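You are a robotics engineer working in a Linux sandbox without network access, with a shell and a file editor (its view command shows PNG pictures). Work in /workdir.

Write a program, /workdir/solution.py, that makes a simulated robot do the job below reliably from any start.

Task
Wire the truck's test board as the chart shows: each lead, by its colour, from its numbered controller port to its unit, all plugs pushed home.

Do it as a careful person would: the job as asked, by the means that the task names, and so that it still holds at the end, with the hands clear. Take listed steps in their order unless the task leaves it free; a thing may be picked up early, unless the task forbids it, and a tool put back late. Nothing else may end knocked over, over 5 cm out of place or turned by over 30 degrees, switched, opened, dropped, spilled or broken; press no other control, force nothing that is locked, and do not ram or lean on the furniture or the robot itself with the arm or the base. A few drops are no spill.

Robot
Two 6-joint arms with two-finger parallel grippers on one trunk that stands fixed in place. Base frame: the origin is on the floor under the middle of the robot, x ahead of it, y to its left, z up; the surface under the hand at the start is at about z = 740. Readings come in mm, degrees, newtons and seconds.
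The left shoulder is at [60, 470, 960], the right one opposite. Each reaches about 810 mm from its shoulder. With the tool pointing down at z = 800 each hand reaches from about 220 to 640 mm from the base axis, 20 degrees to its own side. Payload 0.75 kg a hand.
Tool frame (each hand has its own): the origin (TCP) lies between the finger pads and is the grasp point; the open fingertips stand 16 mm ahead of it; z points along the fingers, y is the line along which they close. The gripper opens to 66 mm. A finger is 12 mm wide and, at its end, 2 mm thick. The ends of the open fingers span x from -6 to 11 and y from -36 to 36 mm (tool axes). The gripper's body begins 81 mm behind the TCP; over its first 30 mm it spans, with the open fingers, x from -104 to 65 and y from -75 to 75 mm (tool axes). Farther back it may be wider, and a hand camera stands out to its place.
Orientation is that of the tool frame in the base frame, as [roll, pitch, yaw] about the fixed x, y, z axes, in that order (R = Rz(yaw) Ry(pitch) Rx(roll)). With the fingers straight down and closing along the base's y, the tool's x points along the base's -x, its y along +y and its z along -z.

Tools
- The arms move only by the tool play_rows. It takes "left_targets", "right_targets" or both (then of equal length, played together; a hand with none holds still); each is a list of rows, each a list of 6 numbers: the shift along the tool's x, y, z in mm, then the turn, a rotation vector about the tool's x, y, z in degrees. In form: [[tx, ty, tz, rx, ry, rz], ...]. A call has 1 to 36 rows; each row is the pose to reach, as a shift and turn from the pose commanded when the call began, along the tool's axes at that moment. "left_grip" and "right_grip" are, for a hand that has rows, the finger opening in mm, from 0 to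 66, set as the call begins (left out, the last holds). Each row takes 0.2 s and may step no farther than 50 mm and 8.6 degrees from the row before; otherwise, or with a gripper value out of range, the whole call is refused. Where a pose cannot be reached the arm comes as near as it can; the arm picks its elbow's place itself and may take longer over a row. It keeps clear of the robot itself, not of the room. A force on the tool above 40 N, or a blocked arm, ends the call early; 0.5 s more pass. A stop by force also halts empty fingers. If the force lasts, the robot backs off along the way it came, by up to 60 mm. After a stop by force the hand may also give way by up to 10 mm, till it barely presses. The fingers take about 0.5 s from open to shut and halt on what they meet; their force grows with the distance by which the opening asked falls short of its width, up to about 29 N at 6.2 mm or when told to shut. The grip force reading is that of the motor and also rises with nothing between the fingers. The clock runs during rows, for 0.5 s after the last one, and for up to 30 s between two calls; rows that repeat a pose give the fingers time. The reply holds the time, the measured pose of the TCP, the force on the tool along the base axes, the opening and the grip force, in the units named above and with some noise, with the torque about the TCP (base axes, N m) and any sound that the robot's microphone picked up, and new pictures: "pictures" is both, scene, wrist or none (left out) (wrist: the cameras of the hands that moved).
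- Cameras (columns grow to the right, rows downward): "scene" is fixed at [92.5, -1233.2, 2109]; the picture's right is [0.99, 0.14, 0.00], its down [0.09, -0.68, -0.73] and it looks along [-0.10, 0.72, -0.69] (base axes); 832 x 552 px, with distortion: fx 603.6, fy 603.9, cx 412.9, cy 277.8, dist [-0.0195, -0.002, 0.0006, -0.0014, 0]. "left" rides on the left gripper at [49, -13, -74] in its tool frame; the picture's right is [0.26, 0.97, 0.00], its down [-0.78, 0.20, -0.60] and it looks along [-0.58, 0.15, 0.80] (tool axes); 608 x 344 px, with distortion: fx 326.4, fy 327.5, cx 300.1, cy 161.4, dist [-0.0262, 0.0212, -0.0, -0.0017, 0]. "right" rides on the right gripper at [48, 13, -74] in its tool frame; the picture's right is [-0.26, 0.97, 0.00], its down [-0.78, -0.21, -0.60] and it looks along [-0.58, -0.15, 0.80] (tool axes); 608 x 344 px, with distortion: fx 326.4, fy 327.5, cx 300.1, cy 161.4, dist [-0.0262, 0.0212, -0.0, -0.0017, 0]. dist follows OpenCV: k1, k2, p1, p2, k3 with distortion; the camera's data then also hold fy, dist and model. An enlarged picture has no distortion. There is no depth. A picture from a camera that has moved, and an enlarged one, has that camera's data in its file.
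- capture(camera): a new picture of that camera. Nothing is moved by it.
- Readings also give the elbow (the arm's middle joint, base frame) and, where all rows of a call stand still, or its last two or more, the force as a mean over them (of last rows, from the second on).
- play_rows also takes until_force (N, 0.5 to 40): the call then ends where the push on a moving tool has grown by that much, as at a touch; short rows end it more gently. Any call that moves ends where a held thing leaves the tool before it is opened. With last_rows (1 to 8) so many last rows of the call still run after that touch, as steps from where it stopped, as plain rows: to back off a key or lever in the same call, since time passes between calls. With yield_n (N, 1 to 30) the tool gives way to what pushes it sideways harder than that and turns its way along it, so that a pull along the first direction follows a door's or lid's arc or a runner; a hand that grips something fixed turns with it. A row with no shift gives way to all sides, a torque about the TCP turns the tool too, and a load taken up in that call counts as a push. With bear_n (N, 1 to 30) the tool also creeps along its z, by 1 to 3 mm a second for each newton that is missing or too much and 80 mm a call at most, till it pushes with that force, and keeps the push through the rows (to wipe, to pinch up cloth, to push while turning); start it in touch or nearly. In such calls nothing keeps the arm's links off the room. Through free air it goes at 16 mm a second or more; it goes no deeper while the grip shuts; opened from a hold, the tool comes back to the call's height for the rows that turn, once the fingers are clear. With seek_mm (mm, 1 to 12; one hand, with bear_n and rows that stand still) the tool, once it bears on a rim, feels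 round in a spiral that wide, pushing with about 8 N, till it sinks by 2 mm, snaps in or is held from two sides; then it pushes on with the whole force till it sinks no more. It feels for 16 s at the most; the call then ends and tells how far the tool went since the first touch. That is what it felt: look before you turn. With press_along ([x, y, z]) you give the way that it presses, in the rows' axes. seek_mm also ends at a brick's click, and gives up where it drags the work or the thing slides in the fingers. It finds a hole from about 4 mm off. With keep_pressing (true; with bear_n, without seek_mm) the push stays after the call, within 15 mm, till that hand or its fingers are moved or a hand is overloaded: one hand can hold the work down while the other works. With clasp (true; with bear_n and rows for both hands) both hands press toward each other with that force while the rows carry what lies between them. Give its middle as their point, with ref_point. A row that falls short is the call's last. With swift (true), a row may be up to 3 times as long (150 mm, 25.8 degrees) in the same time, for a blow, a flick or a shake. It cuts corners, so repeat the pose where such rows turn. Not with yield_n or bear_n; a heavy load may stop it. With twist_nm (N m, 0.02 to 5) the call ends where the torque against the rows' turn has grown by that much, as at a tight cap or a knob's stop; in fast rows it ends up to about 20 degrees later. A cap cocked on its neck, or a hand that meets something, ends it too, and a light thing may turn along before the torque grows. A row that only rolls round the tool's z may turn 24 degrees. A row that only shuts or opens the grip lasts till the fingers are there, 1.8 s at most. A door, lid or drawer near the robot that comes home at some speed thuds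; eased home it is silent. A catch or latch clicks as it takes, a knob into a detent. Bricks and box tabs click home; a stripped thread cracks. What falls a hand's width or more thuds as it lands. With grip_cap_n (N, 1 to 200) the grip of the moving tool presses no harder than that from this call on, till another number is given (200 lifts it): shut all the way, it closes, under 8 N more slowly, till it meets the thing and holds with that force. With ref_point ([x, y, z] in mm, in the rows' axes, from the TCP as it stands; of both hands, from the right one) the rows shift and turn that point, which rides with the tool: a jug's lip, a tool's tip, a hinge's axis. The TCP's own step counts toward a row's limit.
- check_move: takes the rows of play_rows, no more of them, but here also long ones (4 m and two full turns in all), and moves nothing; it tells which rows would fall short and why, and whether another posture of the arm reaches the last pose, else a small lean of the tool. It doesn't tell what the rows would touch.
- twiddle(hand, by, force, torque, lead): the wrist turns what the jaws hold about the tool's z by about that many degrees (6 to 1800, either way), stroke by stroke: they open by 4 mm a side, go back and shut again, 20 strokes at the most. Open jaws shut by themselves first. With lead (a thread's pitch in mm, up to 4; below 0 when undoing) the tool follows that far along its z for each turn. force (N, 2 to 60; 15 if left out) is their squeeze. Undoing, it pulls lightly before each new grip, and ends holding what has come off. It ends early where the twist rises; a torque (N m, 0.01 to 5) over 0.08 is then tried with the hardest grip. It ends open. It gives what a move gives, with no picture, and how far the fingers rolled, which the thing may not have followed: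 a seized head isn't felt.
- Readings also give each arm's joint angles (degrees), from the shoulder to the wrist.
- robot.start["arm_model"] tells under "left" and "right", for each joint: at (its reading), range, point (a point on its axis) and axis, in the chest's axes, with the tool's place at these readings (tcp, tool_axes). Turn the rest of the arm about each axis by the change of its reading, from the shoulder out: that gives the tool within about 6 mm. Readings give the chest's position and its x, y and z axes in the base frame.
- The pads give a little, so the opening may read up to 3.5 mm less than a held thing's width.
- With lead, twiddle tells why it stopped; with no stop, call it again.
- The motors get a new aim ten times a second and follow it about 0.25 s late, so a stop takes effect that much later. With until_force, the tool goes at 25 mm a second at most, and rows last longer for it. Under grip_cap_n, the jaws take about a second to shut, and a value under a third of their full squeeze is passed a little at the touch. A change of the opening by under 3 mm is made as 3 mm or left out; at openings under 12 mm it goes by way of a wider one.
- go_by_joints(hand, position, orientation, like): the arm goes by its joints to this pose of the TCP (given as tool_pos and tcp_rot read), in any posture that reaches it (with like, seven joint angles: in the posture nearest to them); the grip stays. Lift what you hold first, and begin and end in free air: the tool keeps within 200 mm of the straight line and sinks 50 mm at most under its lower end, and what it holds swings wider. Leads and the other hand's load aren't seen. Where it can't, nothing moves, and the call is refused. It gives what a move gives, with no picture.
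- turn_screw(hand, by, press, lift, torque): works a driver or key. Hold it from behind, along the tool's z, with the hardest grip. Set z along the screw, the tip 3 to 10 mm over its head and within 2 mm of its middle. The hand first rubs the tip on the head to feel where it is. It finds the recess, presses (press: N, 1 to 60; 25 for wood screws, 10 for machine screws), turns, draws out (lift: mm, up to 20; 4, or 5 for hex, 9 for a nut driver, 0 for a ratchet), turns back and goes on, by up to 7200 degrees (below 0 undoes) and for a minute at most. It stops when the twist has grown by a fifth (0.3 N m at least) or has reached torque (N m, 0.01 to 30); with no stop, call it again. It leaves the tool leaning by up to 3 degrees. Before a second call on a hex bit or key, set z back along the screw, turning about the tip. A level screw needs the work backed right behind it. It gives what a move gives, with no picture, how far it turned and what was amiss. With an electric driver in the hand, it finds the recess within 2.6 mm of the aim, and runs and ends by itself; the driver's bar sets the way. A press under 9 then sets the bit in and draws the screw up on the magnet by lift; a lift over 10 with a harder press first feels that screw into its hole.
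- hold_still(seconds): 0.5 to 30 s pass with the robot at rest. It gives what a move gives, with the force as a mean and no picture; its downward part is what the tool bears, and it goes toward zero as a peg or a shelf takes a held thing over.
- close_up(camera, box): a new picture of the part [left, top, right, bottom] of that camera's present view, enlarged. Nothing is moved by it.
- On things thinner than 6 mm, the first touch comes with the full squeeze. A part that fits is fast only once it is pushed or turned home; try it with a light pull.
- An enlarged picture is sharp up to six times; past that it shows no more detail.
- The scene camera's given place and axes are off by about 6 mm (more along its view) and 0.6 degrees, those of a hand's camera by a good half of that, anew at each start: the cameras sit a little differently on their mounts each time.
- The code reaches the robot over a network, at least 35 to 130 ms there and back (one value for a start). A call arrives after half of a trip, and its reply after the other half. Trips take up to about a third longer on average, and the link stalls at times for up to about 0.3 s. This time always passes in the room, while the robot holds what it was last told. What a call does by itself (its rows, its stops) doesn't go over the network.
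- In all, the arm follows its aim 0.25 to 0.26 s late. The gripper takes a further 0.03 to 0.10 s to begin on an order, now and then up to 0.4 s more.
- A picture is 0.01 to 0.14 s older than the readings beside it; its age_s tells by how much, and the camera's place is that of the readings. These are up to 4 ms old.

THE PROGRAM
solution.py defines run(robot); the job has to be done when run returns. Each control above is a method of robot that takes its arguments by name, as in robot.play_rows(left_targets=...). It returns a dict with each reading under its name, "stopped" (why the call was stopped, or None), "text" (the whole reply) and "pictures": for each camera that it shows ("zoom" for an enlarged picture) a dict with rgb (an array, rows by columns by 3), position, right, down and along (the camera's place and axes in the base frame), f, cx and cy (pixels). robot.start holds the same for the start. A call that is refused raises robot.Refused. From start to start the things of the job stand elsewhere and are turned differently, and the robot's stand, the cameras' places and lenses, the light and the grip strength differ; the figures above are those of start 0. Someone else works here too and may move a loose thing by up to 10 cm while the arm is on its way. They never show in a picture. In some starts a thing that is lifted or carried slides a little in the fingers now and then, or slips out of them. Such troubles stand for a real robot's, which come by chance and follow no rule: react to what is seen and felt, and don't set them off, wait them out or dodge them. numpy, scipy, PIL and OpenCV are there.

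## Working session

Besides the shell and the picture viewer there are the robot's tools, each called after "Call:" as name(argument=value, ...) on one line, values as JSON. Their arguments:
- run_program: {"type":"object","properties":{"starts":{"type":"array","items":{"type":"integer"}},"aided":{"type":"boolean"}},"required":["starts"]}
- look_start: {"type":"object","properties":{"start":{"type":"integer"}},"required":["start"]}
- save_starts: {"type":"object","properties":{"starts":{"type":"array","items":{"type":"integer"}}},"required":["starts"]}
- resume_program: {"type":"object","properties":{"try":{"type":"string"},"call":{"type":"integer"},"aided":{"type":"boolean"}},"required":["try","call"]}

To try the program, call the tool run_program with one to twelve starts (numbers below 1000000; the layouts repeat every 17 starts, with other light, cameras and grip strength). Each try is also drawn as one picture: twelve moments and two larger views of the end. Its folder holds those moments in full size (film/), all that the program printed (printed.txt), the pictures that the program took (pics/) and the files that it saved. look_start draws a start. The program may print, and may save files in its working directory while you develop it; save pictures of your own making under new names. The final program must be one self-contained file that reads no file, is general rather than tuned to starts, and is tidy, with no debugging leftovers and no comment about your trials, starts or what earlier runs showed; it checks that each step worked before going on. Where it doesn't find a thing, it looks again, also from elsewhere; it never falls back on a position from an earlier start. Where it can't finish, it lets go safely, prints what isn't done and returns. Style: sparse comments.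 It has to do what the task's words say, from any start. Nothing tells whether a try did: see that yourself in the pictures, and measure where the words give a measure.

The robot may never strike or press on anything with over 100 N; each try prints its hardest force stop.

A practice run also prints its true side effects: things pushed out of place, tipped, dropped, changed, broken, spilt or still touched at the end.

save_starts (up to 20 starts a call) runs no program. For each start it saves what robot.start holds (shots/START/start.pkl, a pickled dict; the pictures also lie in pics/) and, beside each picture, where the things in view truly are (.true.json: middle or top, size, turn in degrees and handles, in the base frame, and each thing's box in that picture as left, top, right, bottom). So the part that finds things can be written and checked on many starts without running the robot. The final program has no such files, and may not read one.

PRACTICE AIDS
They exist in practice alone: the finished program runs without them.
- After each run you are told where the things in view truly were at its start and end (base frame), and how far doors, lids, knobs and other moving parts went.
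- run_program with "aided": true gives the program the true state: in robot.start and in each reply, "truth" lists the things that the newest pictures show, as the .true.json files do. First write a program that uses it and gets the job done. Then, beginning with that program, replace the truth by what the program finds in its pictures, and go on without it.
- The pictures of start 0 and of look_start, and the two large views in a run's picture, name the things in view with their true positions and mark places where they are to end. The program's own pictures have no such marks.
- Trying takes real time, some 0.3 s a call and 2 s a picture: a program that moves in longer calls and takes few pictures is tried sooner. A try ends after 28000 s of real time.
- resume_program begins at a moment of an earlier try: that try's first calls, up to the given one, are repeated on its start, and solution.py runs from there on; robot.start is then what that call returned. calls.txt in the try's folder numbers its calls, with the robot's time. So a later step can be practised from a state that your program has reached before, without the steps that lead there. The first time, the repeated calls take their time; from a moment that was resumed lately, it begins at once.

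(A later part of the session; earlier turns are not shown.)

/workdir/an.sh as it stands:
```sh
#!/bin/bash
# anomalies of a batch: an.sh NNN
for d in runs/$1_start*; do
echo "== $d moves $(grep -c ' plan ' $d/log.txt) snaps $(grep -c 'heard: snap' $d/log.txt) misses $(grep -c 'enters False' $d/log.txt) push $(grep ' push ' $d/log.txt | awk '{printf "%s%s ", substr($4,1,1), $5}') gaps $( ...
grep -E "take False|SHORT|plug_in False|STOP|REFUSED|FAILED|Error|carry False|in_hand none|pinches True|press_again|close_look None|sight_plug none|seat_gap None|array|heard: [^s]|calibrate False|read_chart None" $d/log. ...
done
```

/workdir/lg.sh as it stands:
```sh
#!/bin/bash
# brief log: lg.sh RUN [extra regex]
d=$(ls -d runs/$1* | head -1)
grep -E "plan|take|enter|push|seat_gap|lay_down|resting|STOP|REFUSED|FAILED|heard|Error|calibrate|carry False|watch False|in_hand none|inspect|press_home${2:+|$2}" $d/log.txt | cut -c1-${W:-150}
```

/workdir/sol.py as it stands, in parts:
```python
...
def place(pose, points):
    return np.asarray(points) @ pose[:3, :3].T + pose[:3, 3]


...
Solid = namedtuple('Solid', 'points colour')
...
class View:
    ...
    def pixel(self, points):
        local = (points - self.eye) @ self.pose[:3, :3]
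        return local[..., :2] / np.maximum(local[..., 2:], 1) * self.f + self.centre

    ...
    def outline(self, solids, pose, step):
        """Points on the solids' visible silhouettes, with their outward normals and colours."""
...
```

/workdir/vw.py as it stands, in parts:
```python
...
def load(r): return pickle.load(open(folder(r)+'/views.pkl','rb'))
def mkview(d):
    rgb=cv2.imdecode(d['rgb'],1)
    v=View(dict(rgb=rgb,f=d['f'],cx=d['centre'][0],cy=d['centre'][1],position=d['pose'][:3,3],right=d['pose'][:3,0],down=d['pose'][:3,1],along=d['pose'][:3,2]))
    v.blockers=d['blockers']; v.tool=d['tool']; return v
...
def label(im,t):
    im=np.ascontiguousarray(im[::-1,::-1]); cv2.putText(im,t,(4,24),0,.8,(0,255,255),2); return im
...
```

```bash
cd /workdir; W=120 ./an.sh 029 | grep -v read_chart | awk '/^==/{n=0} {n++; if(n<11) print}'; grep -c 'read_chart None' runs/029*/log.txt | sed 's/.*start//;s/.log.txt//' | tr '\n' ' '
```

```text
== runs/029_start29 moves 9 snaps 8 misses 0 push T18 T14 T14 T18 T18 T18 T18 T18  gaps -0.3 0.3 0.2 0.3 0.7 0.6 -0.4 0.5 
[461 v136] take False
== runs/029_start38 moves 8 snaps 8 misses 0 push T18 T18 T18 T18 T14 T18 T18 T18  gaps -0.2 0.3 -0.2 -0.2 0.1 0.2 -0.1 0.1 
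== runs/029_start39 moves 17 snaps 8 misses 0 push T18 T18 T18 T18 T18 T18 T18 T18  gaps 0.4 0.4 0.5 0.0 0.4 0.3 -0.1 0.7 
[223 v68] plan -15.0 l red(395,129,744 124 s0.84) (0, 0, 0) ->(array([286., -20.]), 160); 118
[438 v115] plan -10.1 r yellow(474,-95,745 -168 s0.79) (-28, 0, 0) ->(array([289., -96.]), -160); 27
[442 v116] take False
[447 v118] plan -4.0 r yellow(474,-95,745 -168 s0.79) (-28, 0, 0) ->(array([289., -96.]), -160); 27
[479 v126] take False
[494 v130] take False
[509 v134] take False
[524 v138] take False
[526 v139] plan -4.4 l yellow(364,-69,744 173 s0.88) (-28, 0, 0) ->(array([289.,  88.]), 160); 167
== runs/029_start40 moves 8 snaps 8 misses 0 push T18 T18 T18 T18 T18 T18 T18 T18  gaps 0.4 0.4 -0.2 0.2 -0.2 0.1 -0.1 0.5 
== runs/029_start41 moves 8 snaps 8 misses 0 push T18 T18 T18 T18 T18 T18 T18 T18  gaps -0.2 0.1 0.1 -0.0 0.1 -0.1 -0.2 0.4 
== runs/029_start42 moves 9 snaps 8 misses 1 push T18 T14 T18 T18 T18 T18 T18 T18  gaps 0.4 -0.2 -0.1 -0.1 0.4 0.0 -0.3 0.3 
[383 v102] plan 26.9 r yellow(264,-178,746 -86 s0.54) (0, 0, 0) ->(array([ 285., -102.]), -80); 60
== runs/029_start43 moves 12 snaps 8 misses 0 push T18 T18 T18 T18 T18 T18 T18 T18  gaps 0.2 0.1 0.4 -0.1 0.9 0.6 0.0 0.5 
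[356 v102] pinches True
[367 v105] pinches True
[378 v108] pinches True
[382 v108] take False
[401 v115] pinches True
[412 v118] pinches True
[422 v119] take False
[441 v126] pinches True
[452 v129] pinches True
== runs/029_start44 moves 12 snaps 8 misses 0 push T18 T18 T18 T18 T18 T18 T18 T18  gaps 0.7 -0.1 1.4 0.7 0.2 0.8 0.9 0.2 -0.3 
[195 v65] pinches True
[440 v118] take False
[446 v120] take False
[452 v122] take False
[454 v123] plan -3.5 l orange(447,168,744 134 s0.73) (0, 0, 0) ->(array([385., 210.]), 130); 118
[539 v138] press_again 4 1.4441450341889777
== runs/029_start45 moves 8 snaps 8 misses 0 push T14 T18 T18 T18 T18 T18 T18 T18  gaps 0.4 -0.6 0.2 0.0 -0.2 0.3 0.7 0.4 
== runs/029_start46 moves 11 snaps 8 misses 2 push T18 T18 T18 F21 T18 T18 T18 T18 T18  gaps 0.7 -0.2 0.2 0.8 0.4 0.2 0.2 0.5 1.4 1.3 1.3 
[288 v80] seat_gap None 0.75/61 0.31/23 0.14/10 0.20/15 0.18/14 
[298 v83] sight_plug none 0.83/68 0.43/42
[407 v110] pinches True
[418 v113] pinches True
[428 v114] take False
[444 v120] pinches True
[454 v121] take False
[470 v127] pinches True
[481 v130] pinches True
== runs/029_start47 moves 16 snaps 6 misses 0 push T18 T18 T18 T18 T18 T18  gaps 
[284 v87] pinches True
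[295 v90] pinches True
[305 v91] take False
[465 v128] plan 34.1 r orange(261,-37,744 -84 s0.63) (-14, 0, 0) ->(array([276.,  38.]), -80); 58
[493 v134] plan 34.5 r orange(277,33,744 -60 s0.52) (-14, 0, 0) ->(array([281.,  77.]), -80); 48
[521 v140] plan 35.4 r orange(281,66,744 -59 s0.53) (-28, 0, 0) ->(array([282., 107.]), -80); 54
[549 v146] plan 35.8 l orange(285,98,744 -58 s0.54) (14, 25, 0) ->(array([282., 136.]), -80); 50
[552 v147] close_look None  
[553 v147] take False
== runs/029_start48 moves 8 snaps 8 misses 0 push T18 T14 T18 T18 T18 T18 T18 T18  gaps 0.7 0.7 -0.2 0.2 0.5 0.1 0.0 -0.3 1.6 0.2 
[501 v130] press_again blue 1.575623753344189
29:0 38:2 39:0 40:0 41:0 42:2 43:3 44:0 45:7 46:0 47:0 48:2 
```

```bash
cd /workdir && W=150 ./lg.sh 029_start47 'SHORT|close_look|survey' | awk '/^\[4[5-9]|^\[[5-7]/' | cut -c1-150 | head -60; grep calibrate runs/029_start47/log.txt | cut -c1-200
```

```text
[52 v23] calibrate True [-0.04  0.04  0.74 -1.11  0.83  1.27] [ 0.37 -0.67 -9.83  0.08  0.08 -0.05] [-0.07  0.59 -0.64  1.35  1.3  -4.37] [-2.62 -1.44
[450 v124] seat_gap -0.3 0.84/220 0.91/99 0.90/97 0.90/97 0.91/98 
[465 v128] survey orange(261,-37,744 -84 s0.63) orange(230,304,744 94 s0.51) []
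[465 v128] plan 34.1 r orange(261,-37,744 -84 s0.63) (-14, 0, 0) ->(array([276.,  38.]), -80); 58
[470 v129] close_look orange(262,-38,743 -84 s0.79) 0.85/55 0.86/84 
[472 v130] close_look orange(262,-37,741 -84 s0.82) 0.85/56 0.87/88 
[476 v130] take True
[481 v130] lay_down
[493 v134] survey orange(234,343,744 57 s0.56) orange(277,33,744 -60 s0.52) []
[493 v134] plan 34.5 r orange(277,33,744 -60 s0.52) (-14, 0, 0) ->(array([281.,  77.]), -80); 48
[498 v135] close_look orange(278,31,743 -59 s0.80) 0.85/55 0.87/86 
[500 v136] close_look orange(278,31,743 -60 s0.82) 0.86/57 0.89/89 
[504 v136] take True
[509 v136] lay_down
[521 v140] survey orange(235,373,744 53 s0.54) orange(281,66,744 -59 s0.53) []
[521 v140] plan 35.4 r orange(281,66,744 -59 s0.53) (-28, 0, 0) ->(array([282., 107.]), -80); 54
[526 v141] close_look orange(279,69,741 -57 s0.77) 0.84/54 0.86/85 
[528 v142] close_look orange(279,69,741 -57 s0.78) 0.89/56 0.87/83 
[532 v142] take True
[537 v142] lay_down
[549 v146] survey orange(285,98,744 -58 s0.54) orange(235,402,744 51 s0.51) []
[549 v146] plan 35.8 l orange(285,98,744 -58 s0.54) (14, 25, 0) ->(array([282., 136.]), -80); 50
[552 v147] close_look None  
[553 v147] take False
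[559 v149] survey orange(235,402,744 52 s0.55) orange(285,98,744 -57 s0.54) []
[559 v149] plan 38.3 r orange(285,98,744 -57 s0.54) (-28, 0, 0) ->(array([281., 136.]), -80); 50
[564 v150] close_look orange(283,100,741 -57 s0.77) 0.84/54 0.88/86 
[566 v151] close_look orange(283,101,741 -56 s0.78) 0.87/54 0.88/85 
[570 v151] take True
[575 v151] lay_down
[587 v155] survey orange(284,126,744 -57 s0.53) orange(234,429,744 52 s0.52) []
[587 v155] plan 35.3 l orange(284,126,744 -57 s0.53) (14, 25, 0) ->(array([280., 163.]), -80); 48
[590 v156] close_look orange(280,125,739 -62 s0.55) 0.72/34 0.88/66 
[592 v157] close_look orange(280,125,740 -58 s0.84) 0.79/45 0.81/72 
[596 v157] take True
[601 v157] lay_down
[656 v175] survey orange(282,155,743 -53 s0.73) []
[656 v175] plan 0
[711 v193] survey orange(281,155,743 -52 s0.72) []
[711 v193] plan 0
[772 v217] survey orange(281,153,744 -53 s0.85) []
[772 v217] plan 0
[52 v23] calibrate True [-0.04  0.04  0.74 -1.11  0.83  1.27] [ 0.37 -0.67 -9.83  0.08  0.08 -0.05] [-0.07  0.59 -0.64  1.35  1.3  -4.37] [-2.62 -1.44 -7.89 -0.08  0.48 -0.09]
```

```bash
cd /workdir && cat > t1.py <<'EOF'
from vw import *
V=load('029_start47'); ims=[]
for k,p in ((131,(234,343,745)),(132,(234,343,745)),(133,(277,33,745)),(134,(277,33,745)),(135,(277,33,745)),(158,(241,451,745)),(159,(241,451,745)),(160,(282,155,745))):
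    d=V[k]; v=mkview(d)
    c=v.pixel(np.array(p,float)).astype(int); print(k,d['arm'],c)
    c=np.clip(c,40,v.size-41)
    im=v.rgb[c[1]-40:c[1]+40,c[0]-40:c[0]+40,::-1]
    m=v.masks['orange'][c[1]-40:c[1]+40,c[0]-40:c[0]+40]; y=v.masks['yellow'][c[1]-40:c[1]+40,c[0]-40:c[0]+40]
    mm=np.dstack([m*0,m*128+y*255,m*255+y*255]).astype(np.uint8)
    ims.append(cv2.resize(np.vstack([im,mm]),None,fx=2.3,fy=2.3,interpolation=cv2.INTER_NEAREST))
top=np.hstack(ims)
row=np.hstack([cv2.resize(label(mkview(V[k]).rgb[...,::-1].copy(),str(k)),(top.shape[1]//4,208)) for k in (131,132,158,159)])
cv2.imwrite('v/a.png',np.vstack([top,row]))
EOF
python t1.py
```

```text
131 right [432 373]
132 right [  36 -405]
133 left [238 155]
134 left [403   6]
135 right [303 158]
158 left [ 301 -447]
159 left [339 332]
160 right [383 282]
```

View /workdir/v/a.png

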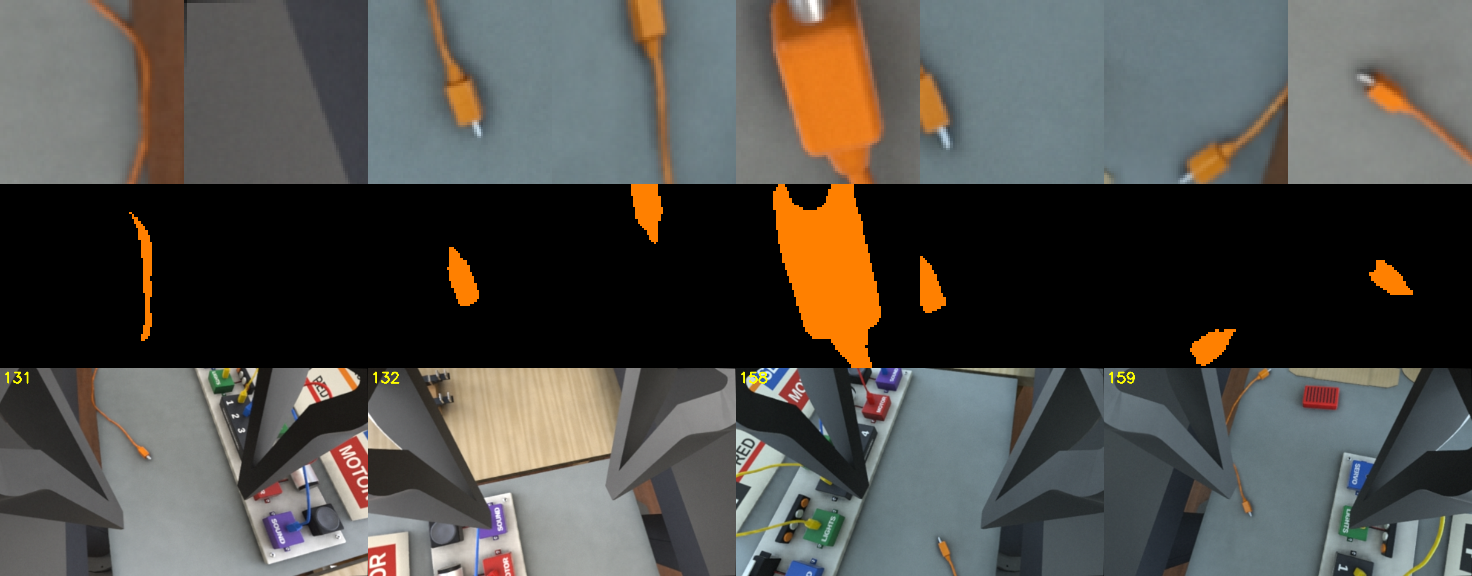

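```bash
cd /workdir && W=140 ./lg.sh 029_start39 'SHORT|close_look|in_hand|grip 0' | awk '/^\[4[3-9]|^\[5[0-6]/' | head -48; echo; W=140 ./lg.sh 029_start46 'SHORT|in_hand|sight|touch|press |pinches' | awk '/^\[2[5-9]|^\[3[0-2]/' | head -50
```

```text
[52 v23] calibrate True [-1.28  0.14 -0.04  2.28  0.55 -2.12] [ 3.39 -0.65 -0.03 -0.47 -0.12 -0.04] [ 1.02  0.49 -0.4  -1.54 -1.43 -0.24] [-
[431 v113] plan 0
[438 v115] plan -10.1 r yellow(474,-95,745 -168 s0.79) (-28, 0, 0) ->(array([289., -96.]), -160); 27
[441 v116] close_look yellow(477,-97,749 -165 s0.66) 0.44/28 0.49/47 
[442 v116] take False
[447 v118] plan -4.0 r yellow(474,-95,745 -168 s0.79) (-28, 0, 0) ->(array([289., -96.]), -160); 27
[450 v119] close_look yellow(474,-98,751 -179 s0.75) 0.94/63 0.90/95 
[452 v120] close_look yellow(473,-97,752 -170 s0.69) 0.38/24 0.51/47 
[455 v120] grip 0 10.9 33.2
[460 v122] take True
[464 v122] lay_down
[466 v123] plan -22.3 r yellow(358,-79,744 178 s0.90) (22,) ->green; 2
[469 v124] close_look yellow(358,-80,749 171 s0.92) 0.94/63 0.92/98 
[471 v125] close_look yellow(358,-80,749 171 s0.92) 0.94/64 0.91/96 
[474 v125] grip 0 10.9 32.9
[476 v126] in_hand [ 2.99  0.12 14.85] slant 40.6 gap 10.9 1.00/89 0.76/63 1.00/88
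[479 v126] take False
[481 v127] plan -16.9 r yellow(359,-76,744 177 s0.89) (17,) ->green; 2
[484 v128] close_look yellow(358,-78,749 171 s0.93) 0.90/60 0.92/97 
[486 v129] close_look yellow(359,-78,748 171 s0.91) 0.90/61 0.94/102 
[489 v129] grip 0 10.9 32.8
[491 v130] in_hand [ 2.98  0.04 13.95] slant 35.4 gap 10.9 1.00/88 0.95/84 0.34/30
[494 v130] take False
[496 v131] plan -12.0 r yellow(361,-74,744 176 s0.87) (22,) ->green; 2
[499 v132] close_look yellow(360,-75,749 169 s0.93) 0.94/63 0.92/97 
[501 v133] close_look yellow(361,-75,747 170 s0.91) 0.93/63 0.92/98 
[504 v133] grip 0 10.9 33.6
[506 v134] in_hand [ 5.61 -0.15 13.11] slant 38.7 gap 10.9 1.00/91 0.42/31 0.99/90
[509 v134] take False
[511 v135] plan -6.9 r yellow(363,-70,744 174 s0.89) (17,) ->green; 167
[514 v136] close_look yellow(363,-71,748 167 s0.93) 0.91/61 0.94/97 
[516 v137] close_look yellow(363,-71,748 168 s0.92) 0.90/61 0.99/107 
[519 v137] grip 0 10.9 32.8
[521 v138] in_hand [ 4.88 -0.21 12.7 ] slant 34.4 gap 10.9 1.00/93 0.77/64 0.99/91
[524 v138] take False
[526 v139] plan -4.4 l yellow(364,-69,744 173 s0.88) (-28, 0, 0) ->(array([289.,  88.]), 160); 167
[531 v140] close_look yellow(372,-71,743 170 s0.86) 0.83/52 0.76/75 
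[533 v141] close_look yellow(369,-71,746 169 s0.87) 0.78/49 0.81/51 0.80/76 
[536 v141] grip 0 10.9 32.6
[537 v141] take True
[542 v141] lay_down
[544 v142] plan -22.9 r yellow(391,21,745 120 s0.86) (28,) ->green; 4
[549 v143] close_look yellow(390,25,746 120 s0.93) 0.90/57 0.97/102 
[551 v144] close_look yellow(390,25,745 120 s0.94) 0.96/67 0.99/106 
[554 v144] grip 0 10.9 32.7
[556 v145] in_hand [ 6.03 -0.4  11.8 ] slant 34.5 gap 10.9 1.00/90 0.99/94 0.99/91
[556 v145] take True
[559 v146] in_hand [ 5.65 -0.57 13.68] slant 29.7 gap 10.9 0.88/81 0.86/77 0.84/75

[251 v76] press 4 err [-2.71  0.13 -5.  ] F [-0.32, -0.13, 5.83] 10.8
[252 v76] press 4 err [-2.49  0.06  1.79] F [-8.16, 3.91, 15.5] 10.8
[252 v76] touch_down 2.6
[253 v77] sight_plug d [-2.8 -3.5 -0.1] -0.8 tip [-14.7  -3.2  -0.1] 0.72/63 0.72/39 
[260 v77] press 3.5 err [0.12 0.12 0.81] F [-4.35, 1.81, 12.51] 10.8
[261 v77] press 7 err [-0.18  0.12  1.  ] F [0.72, -0.49, 11.82] 10.8
[261 v77] enters False [ 0.6 -0.  -0.7]
[262 v78] sight_plug d [ 0.1  0.2 -0. ] 0.8 tip [ 1.1 -0.1 -0.7] 0.70/58 0.78/42 
[271 v78] press 3.5 err [0.   0.02 0.89] F [-1.5, 1.13, 10.06] 10.8
[272 v78] press 7 err [-0.1   0.11  0.9 ] F [-0.93, 1.47, 13.18] 10.8
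[272 v78] enters False [-0.5 -1.2 -0.8]
[273 v79] sight_plug d [ 0.  -0.2 -0. ] -0.5 tip [-0.5 -1.5 -0.7] 0.71/59 0.75/39 
[280 v79] press 3.5 err [-0.21  0.2   0.1 ] F [4.77, -2.06, 5.72] 10.8
[281 v79] press 7 err [-0.3  -0.09  0.5 ] F [6.92, -3.2, 8.48] 10.8
[281 v79] enters True [-1.  -0.1 -2.6]
[282 v79] press 10 err [0.01 0.02 0.7 ] F [7.66, -3.63, 11.59] 10.8
[283 v79] press 14 err [-1.63  0.39 -1.  ] F [3.43, -2.12, 16.42] 10.8
[284 v79] press 14 err [-1.23  0.41  0.1 ] F [-0.46, -0.75, 18.87] 10.8
[285 v79] press 18 err [-1.53  0.72 -1.7 ] F [1.71, -1.3, 20.55] 10.8
[286 v79] press 21 err [-1.85  0.44 -2.5 ] F [4.59, -3.56, 21.02] 10.8
[287 v79] press 1 err [ 0.01  0.01 -0.2 ] F [-1.99, -1.35, 8.36] 10.8
[287 v79] push False 21
[288 v80] seat_gap None 0.75/61 0.31/23 0.14/10 0.20/15 0.18/14 
[292 v81] in_hand [-0.77  1.12 13.69] slant 23.3 gap 10.8 0.83/86 0.80/83 0.27/23
[294 v82] sight_plug d [ 2.6 -2.7 -1.4] 5.3 tip [-2.5 -0.3 -4.1] 0.83/68 0.68/58 
[296 v82] press 4 err [-2.03  4.42 -6.19] F [1.09, -0.4, 1.25] 10.8
[297 v82] press 4 err [-2.02  4.18  1.08] F [-6.32, 5.54, 13.13] 10.8
[297 v82] touch_down 3.1
[298 v83] sight_plug none 0.83/68 0.43/42
[302 v84] in_hand [-0.57  0.99 13.31] slant 28.6 gap 10.8 0.87/82 0.29/30 0.87/83
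[304 v85] sight_plug d [13.1 -0.2 -0.8] 1.1 tip [ 1.2  5.5 13.6] 0.67/65 0.59/63 
[306 v85] press 4 err [-3.    1.14 -5.3 ] F [1.73, -0.94, 3.32] 10.8
[307 v85] press 4 err [-1.94  0.51  1.79] F [-5.83, 2.87, 13.13] 10.8
[307 v85] touch_down 2.8
[308 v86] sight_plug d [-1.  -3.3 -0.1] 2.0 tip [-11.2  -2.9   0. ] 0.62/47 0.61/66 
[316 v86] press 3.5 err [-0.81  0.32 -0.3 ] F [0.58, -0.06, 8.23] 10.8
[317 v86] press 7 err [0.02 0.02 0.51] F [2.34, -1.26, 10.65] 10.8
[317 v86] enters True [-0.7  0.1 -2.7]
[318 v86] press 10 err [ 0.1 -0.1  0.6] F [4.98, -2.41, 11.7] 10.8
[319 v86] press 14 err [-1.23 -0.01 -2.3 ] F [3.44, -1.26, 15.57] 10.8
[320 v86] press 14 err [-1.12  0.14 -1.71] F [4.95, -3.4, 14.47] 10.8
[321 v86] press 18 err [-1.    0.17  0.8 ] F [-0.91, 0.11, 24.9] 10.8
[322 v86] press 1 err [-0.2  -0.09  0.1 ] F [0.92, -1.5, 9.17] 10.8
[322 v86] push True 18
[327 v87] seat_gap 1.1 0.62/56 0.88/98 0.87/96 0.88/97 0.42/45 
```

```bash
cd /workdir && python vw.py 029_start46 4 390 76 77 78 79 80 82 83 85 86 87 88; grep -E "seat_gap|inspect|press_again" runs/029_start46/log.txt | tail -11 | cut -c1-100
```

```text
[647 v165] seat_gap 1.4 0.65/158 0.87/92 0.87/91 0.88/93 0.53/57 
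[649 v166] seat_gap 1.4 0.80/90 0.91/95 0.92/97 0.92/96 0.62/65 
[649 v166] inspect blue 1.373017361374309
[660 v166] press_again blue 1.373017361374309
[662 v167] seat_gap 1.3 0.67/163 0.88/93 0.88/93 0.87/92 0.54/57 
[664 v168] seat_gap 1.4 0.75/85 0.90/95 0.90/93 0.90/95 0.63/66 
[664 v168] inspect blue 1.346187377122078
[675 v168] press_again blue 1.346187377122078
[677 v169] seat_gap 1.3 0.67/162 0.87/92 0.86/90 0.86/90 0.42/44 
[679 v170] seat_gap 1.4 0.79/90 0.93/98 0.93/99 0.93/99 0.63/66 
[679 v170] inspect blue 1.2974094571251271
```

View /workdir/v/a.png

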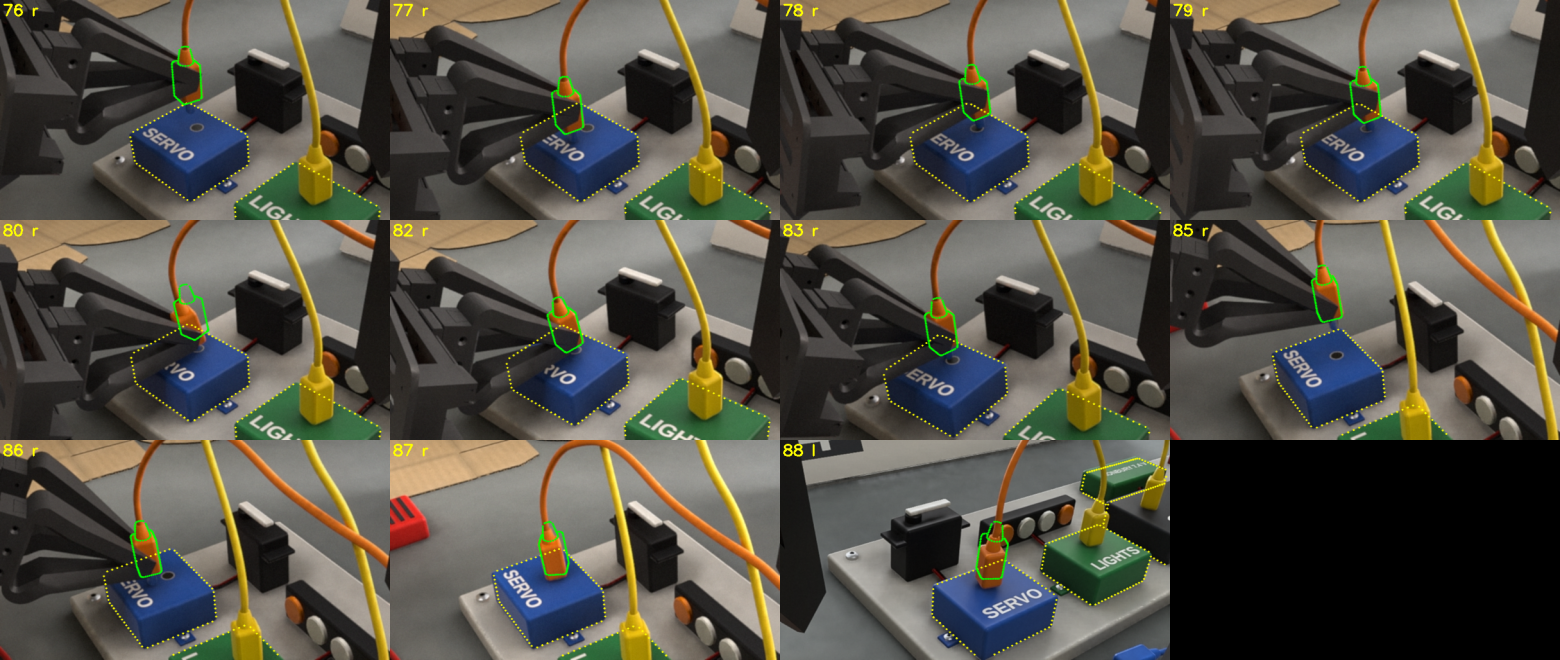

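```bash
cd /workdir && awk '/^\[2(3[5-9]|4|8[1-9]|9[0-9])/' runs/029_start46/log.txt | cut -c1-130; cat > t1.py <<'EOF'
from vw import *
V=load('029_start46'); ims=[]
for k in (79,80,82,87,165,166):
    d=V[k]; v=mkview(d)
    P=max([x for x in d['draw'] if len(x[0])==2],key=lambda x:x[4])
    c=v.pixel(place(P[1],(8,0,0))).astype(int)
    im=(255*(v.rgb[...,::-1]/255.)**.6).astype(np.uint8)
    c=np.clip(c,(60,85),v.size-(61,86))
    crop=cv2.resize(im[c[1]-85:c[1]+85,c[0]-60:c[0]+60],None,fx=2,fy=2,interpolation=cv2.INTER_CUBIC)
    pts,_,_=v.outline([Solid(*s) for s in P[0]],P[1],3)
    for u in list(v.pixel(place(P[1],pts))):
        u=(u-(c-(60,85))+.5)*2; cv2.circle(crop,(int(u[0]),int(u[1])),1,(0,255,0),-1)
    ims.append(label(crop,str(k)))
cv2.imwrite('v/a.png',np.hstack(ims))
EOF
python t1.py
```

```text
[235 v71] move True l [384. 171. 814.] err [-0.5 -1.9 -0.1]
[236 v72] find_plugs orange(379,174,742 141 s0.93)
[236 v72] close_look orange(380,174,741 141 s0.93) 0.99/66 0.98/103 
[237 v72] move True l [385. 169. 779.] err [ 0.2 -0.9  0.7]
[238 v73] find_plugs orange(379,174,743 141 s0.93)
[238 v73] close_look orange(380,174,742 141 s0.93) 1.00/68 1.00/104 
[239 v73] move True l [387. 168. 764.] err [-0.4 -0.2 -0.3]
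[240 v73] move True l [387. 168. 752.] err [ 0.4 -0.4  2.2]
[241 v73] grip 0 10.8 30.3
[242 v73] move True l [386. 165. 770.] err [ 0.2  3.2 -1.2]
[243 v74] in_hand [ 5.25  0.59 14.77] slant 23.9 gap 10.8 1.00/88 0.27/22 1.00/91
[243 v74] take True
[244 v74] move True l [386. 169. 833.] err [2.4 0.2 3.6]
[245 v74] carry True [  45.   29.  130. -140.   49.  166.] 10.8
[246 v75] in_hand [ 6.76  0.67 14.89] slant 21.5 gap 10.8 0.95/75 0.23/19 0.95/78
[247 v75] move True l [517. 204. 819.] err [-0.8 -0.7 -2.4]
[248 v75] watch True [ 55.  43.  54.   3.  63. -10.]
[249 v76] sight_plug d [-2.2  3.  -1.1] -2.7 tip [-3.3  1.8 10.5] 0.79/85 0.79/41 
[281 v79] press 7 err [-0.3  -0.09  0.5 ] F [6.92, -3.2, 8.48] 10.8
[281 v79] enters True [-1.  -0.1 -2.6]
[282 v79] press 10 err [0.01 0.02 0.7 ] F [7.66, -3.63, 11.59] 10.8
[283 v79] press 14 err [-1.63  0.39 -1.  ] F [3.43, -2.12, 16.42] 10.8
[284 v79] press 14 err [-1.23  0.41  0.1 ] F [-0.46, -0.75, 18.87] 10.8
[285 v79] press 18 err [-1.53  0.72 -1.7 ] F [1.71, -1.3, 20.55] 10.8
[286 v79] press 21 err [-1.85  0.44 -2.5 ] F [4.59, -3.56, 21.02] 10.8
[287 v79] press 1 err [ 0.01  0.01 -0.2 ] F [-1.99, -1.35, 8.36] 10.8
[287 v79] push False 21
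[288 v80] seat_gap None 0.75/61 0.31/23 0.14/10 0.20/15 0.18/14 
[290 v80] move True l [516. 206. 817.] err [ -9.9   0.6 -23.4]
[291 v80] move True l [516. 206. 817.] err [ -9.3   0.9 -23.6]
[292 v81] in_hand [-0.77  1.12 13.69] slant 23.3 gap 10.8 0.83/86 0.80/83 0.27/23
[293 v81] watch True [58. 43. 53.  0. 64. -1.]
[294 v82] sight_plug d [ 2.6 -2.7 -1.4] 5.3 tip [-2.5 -0.3 -4.1] 0.83/68 0.68/58 
[295 v82] move True l [505. 207. 806.] err [1.7 1.5 1. ]
[296 v82] press 4 err [-2.03  4.42 -6.19] F [1.09, -0.4, 1.25] 10.8
[297 v82] press 4 err [-2.02  4.18  1.08] F [-6.32, 5.54, 13.13] 10.8
[297 v82] touch_down 3.1
[298 v83] sight_plug none 0.83/68 0.43/42
```

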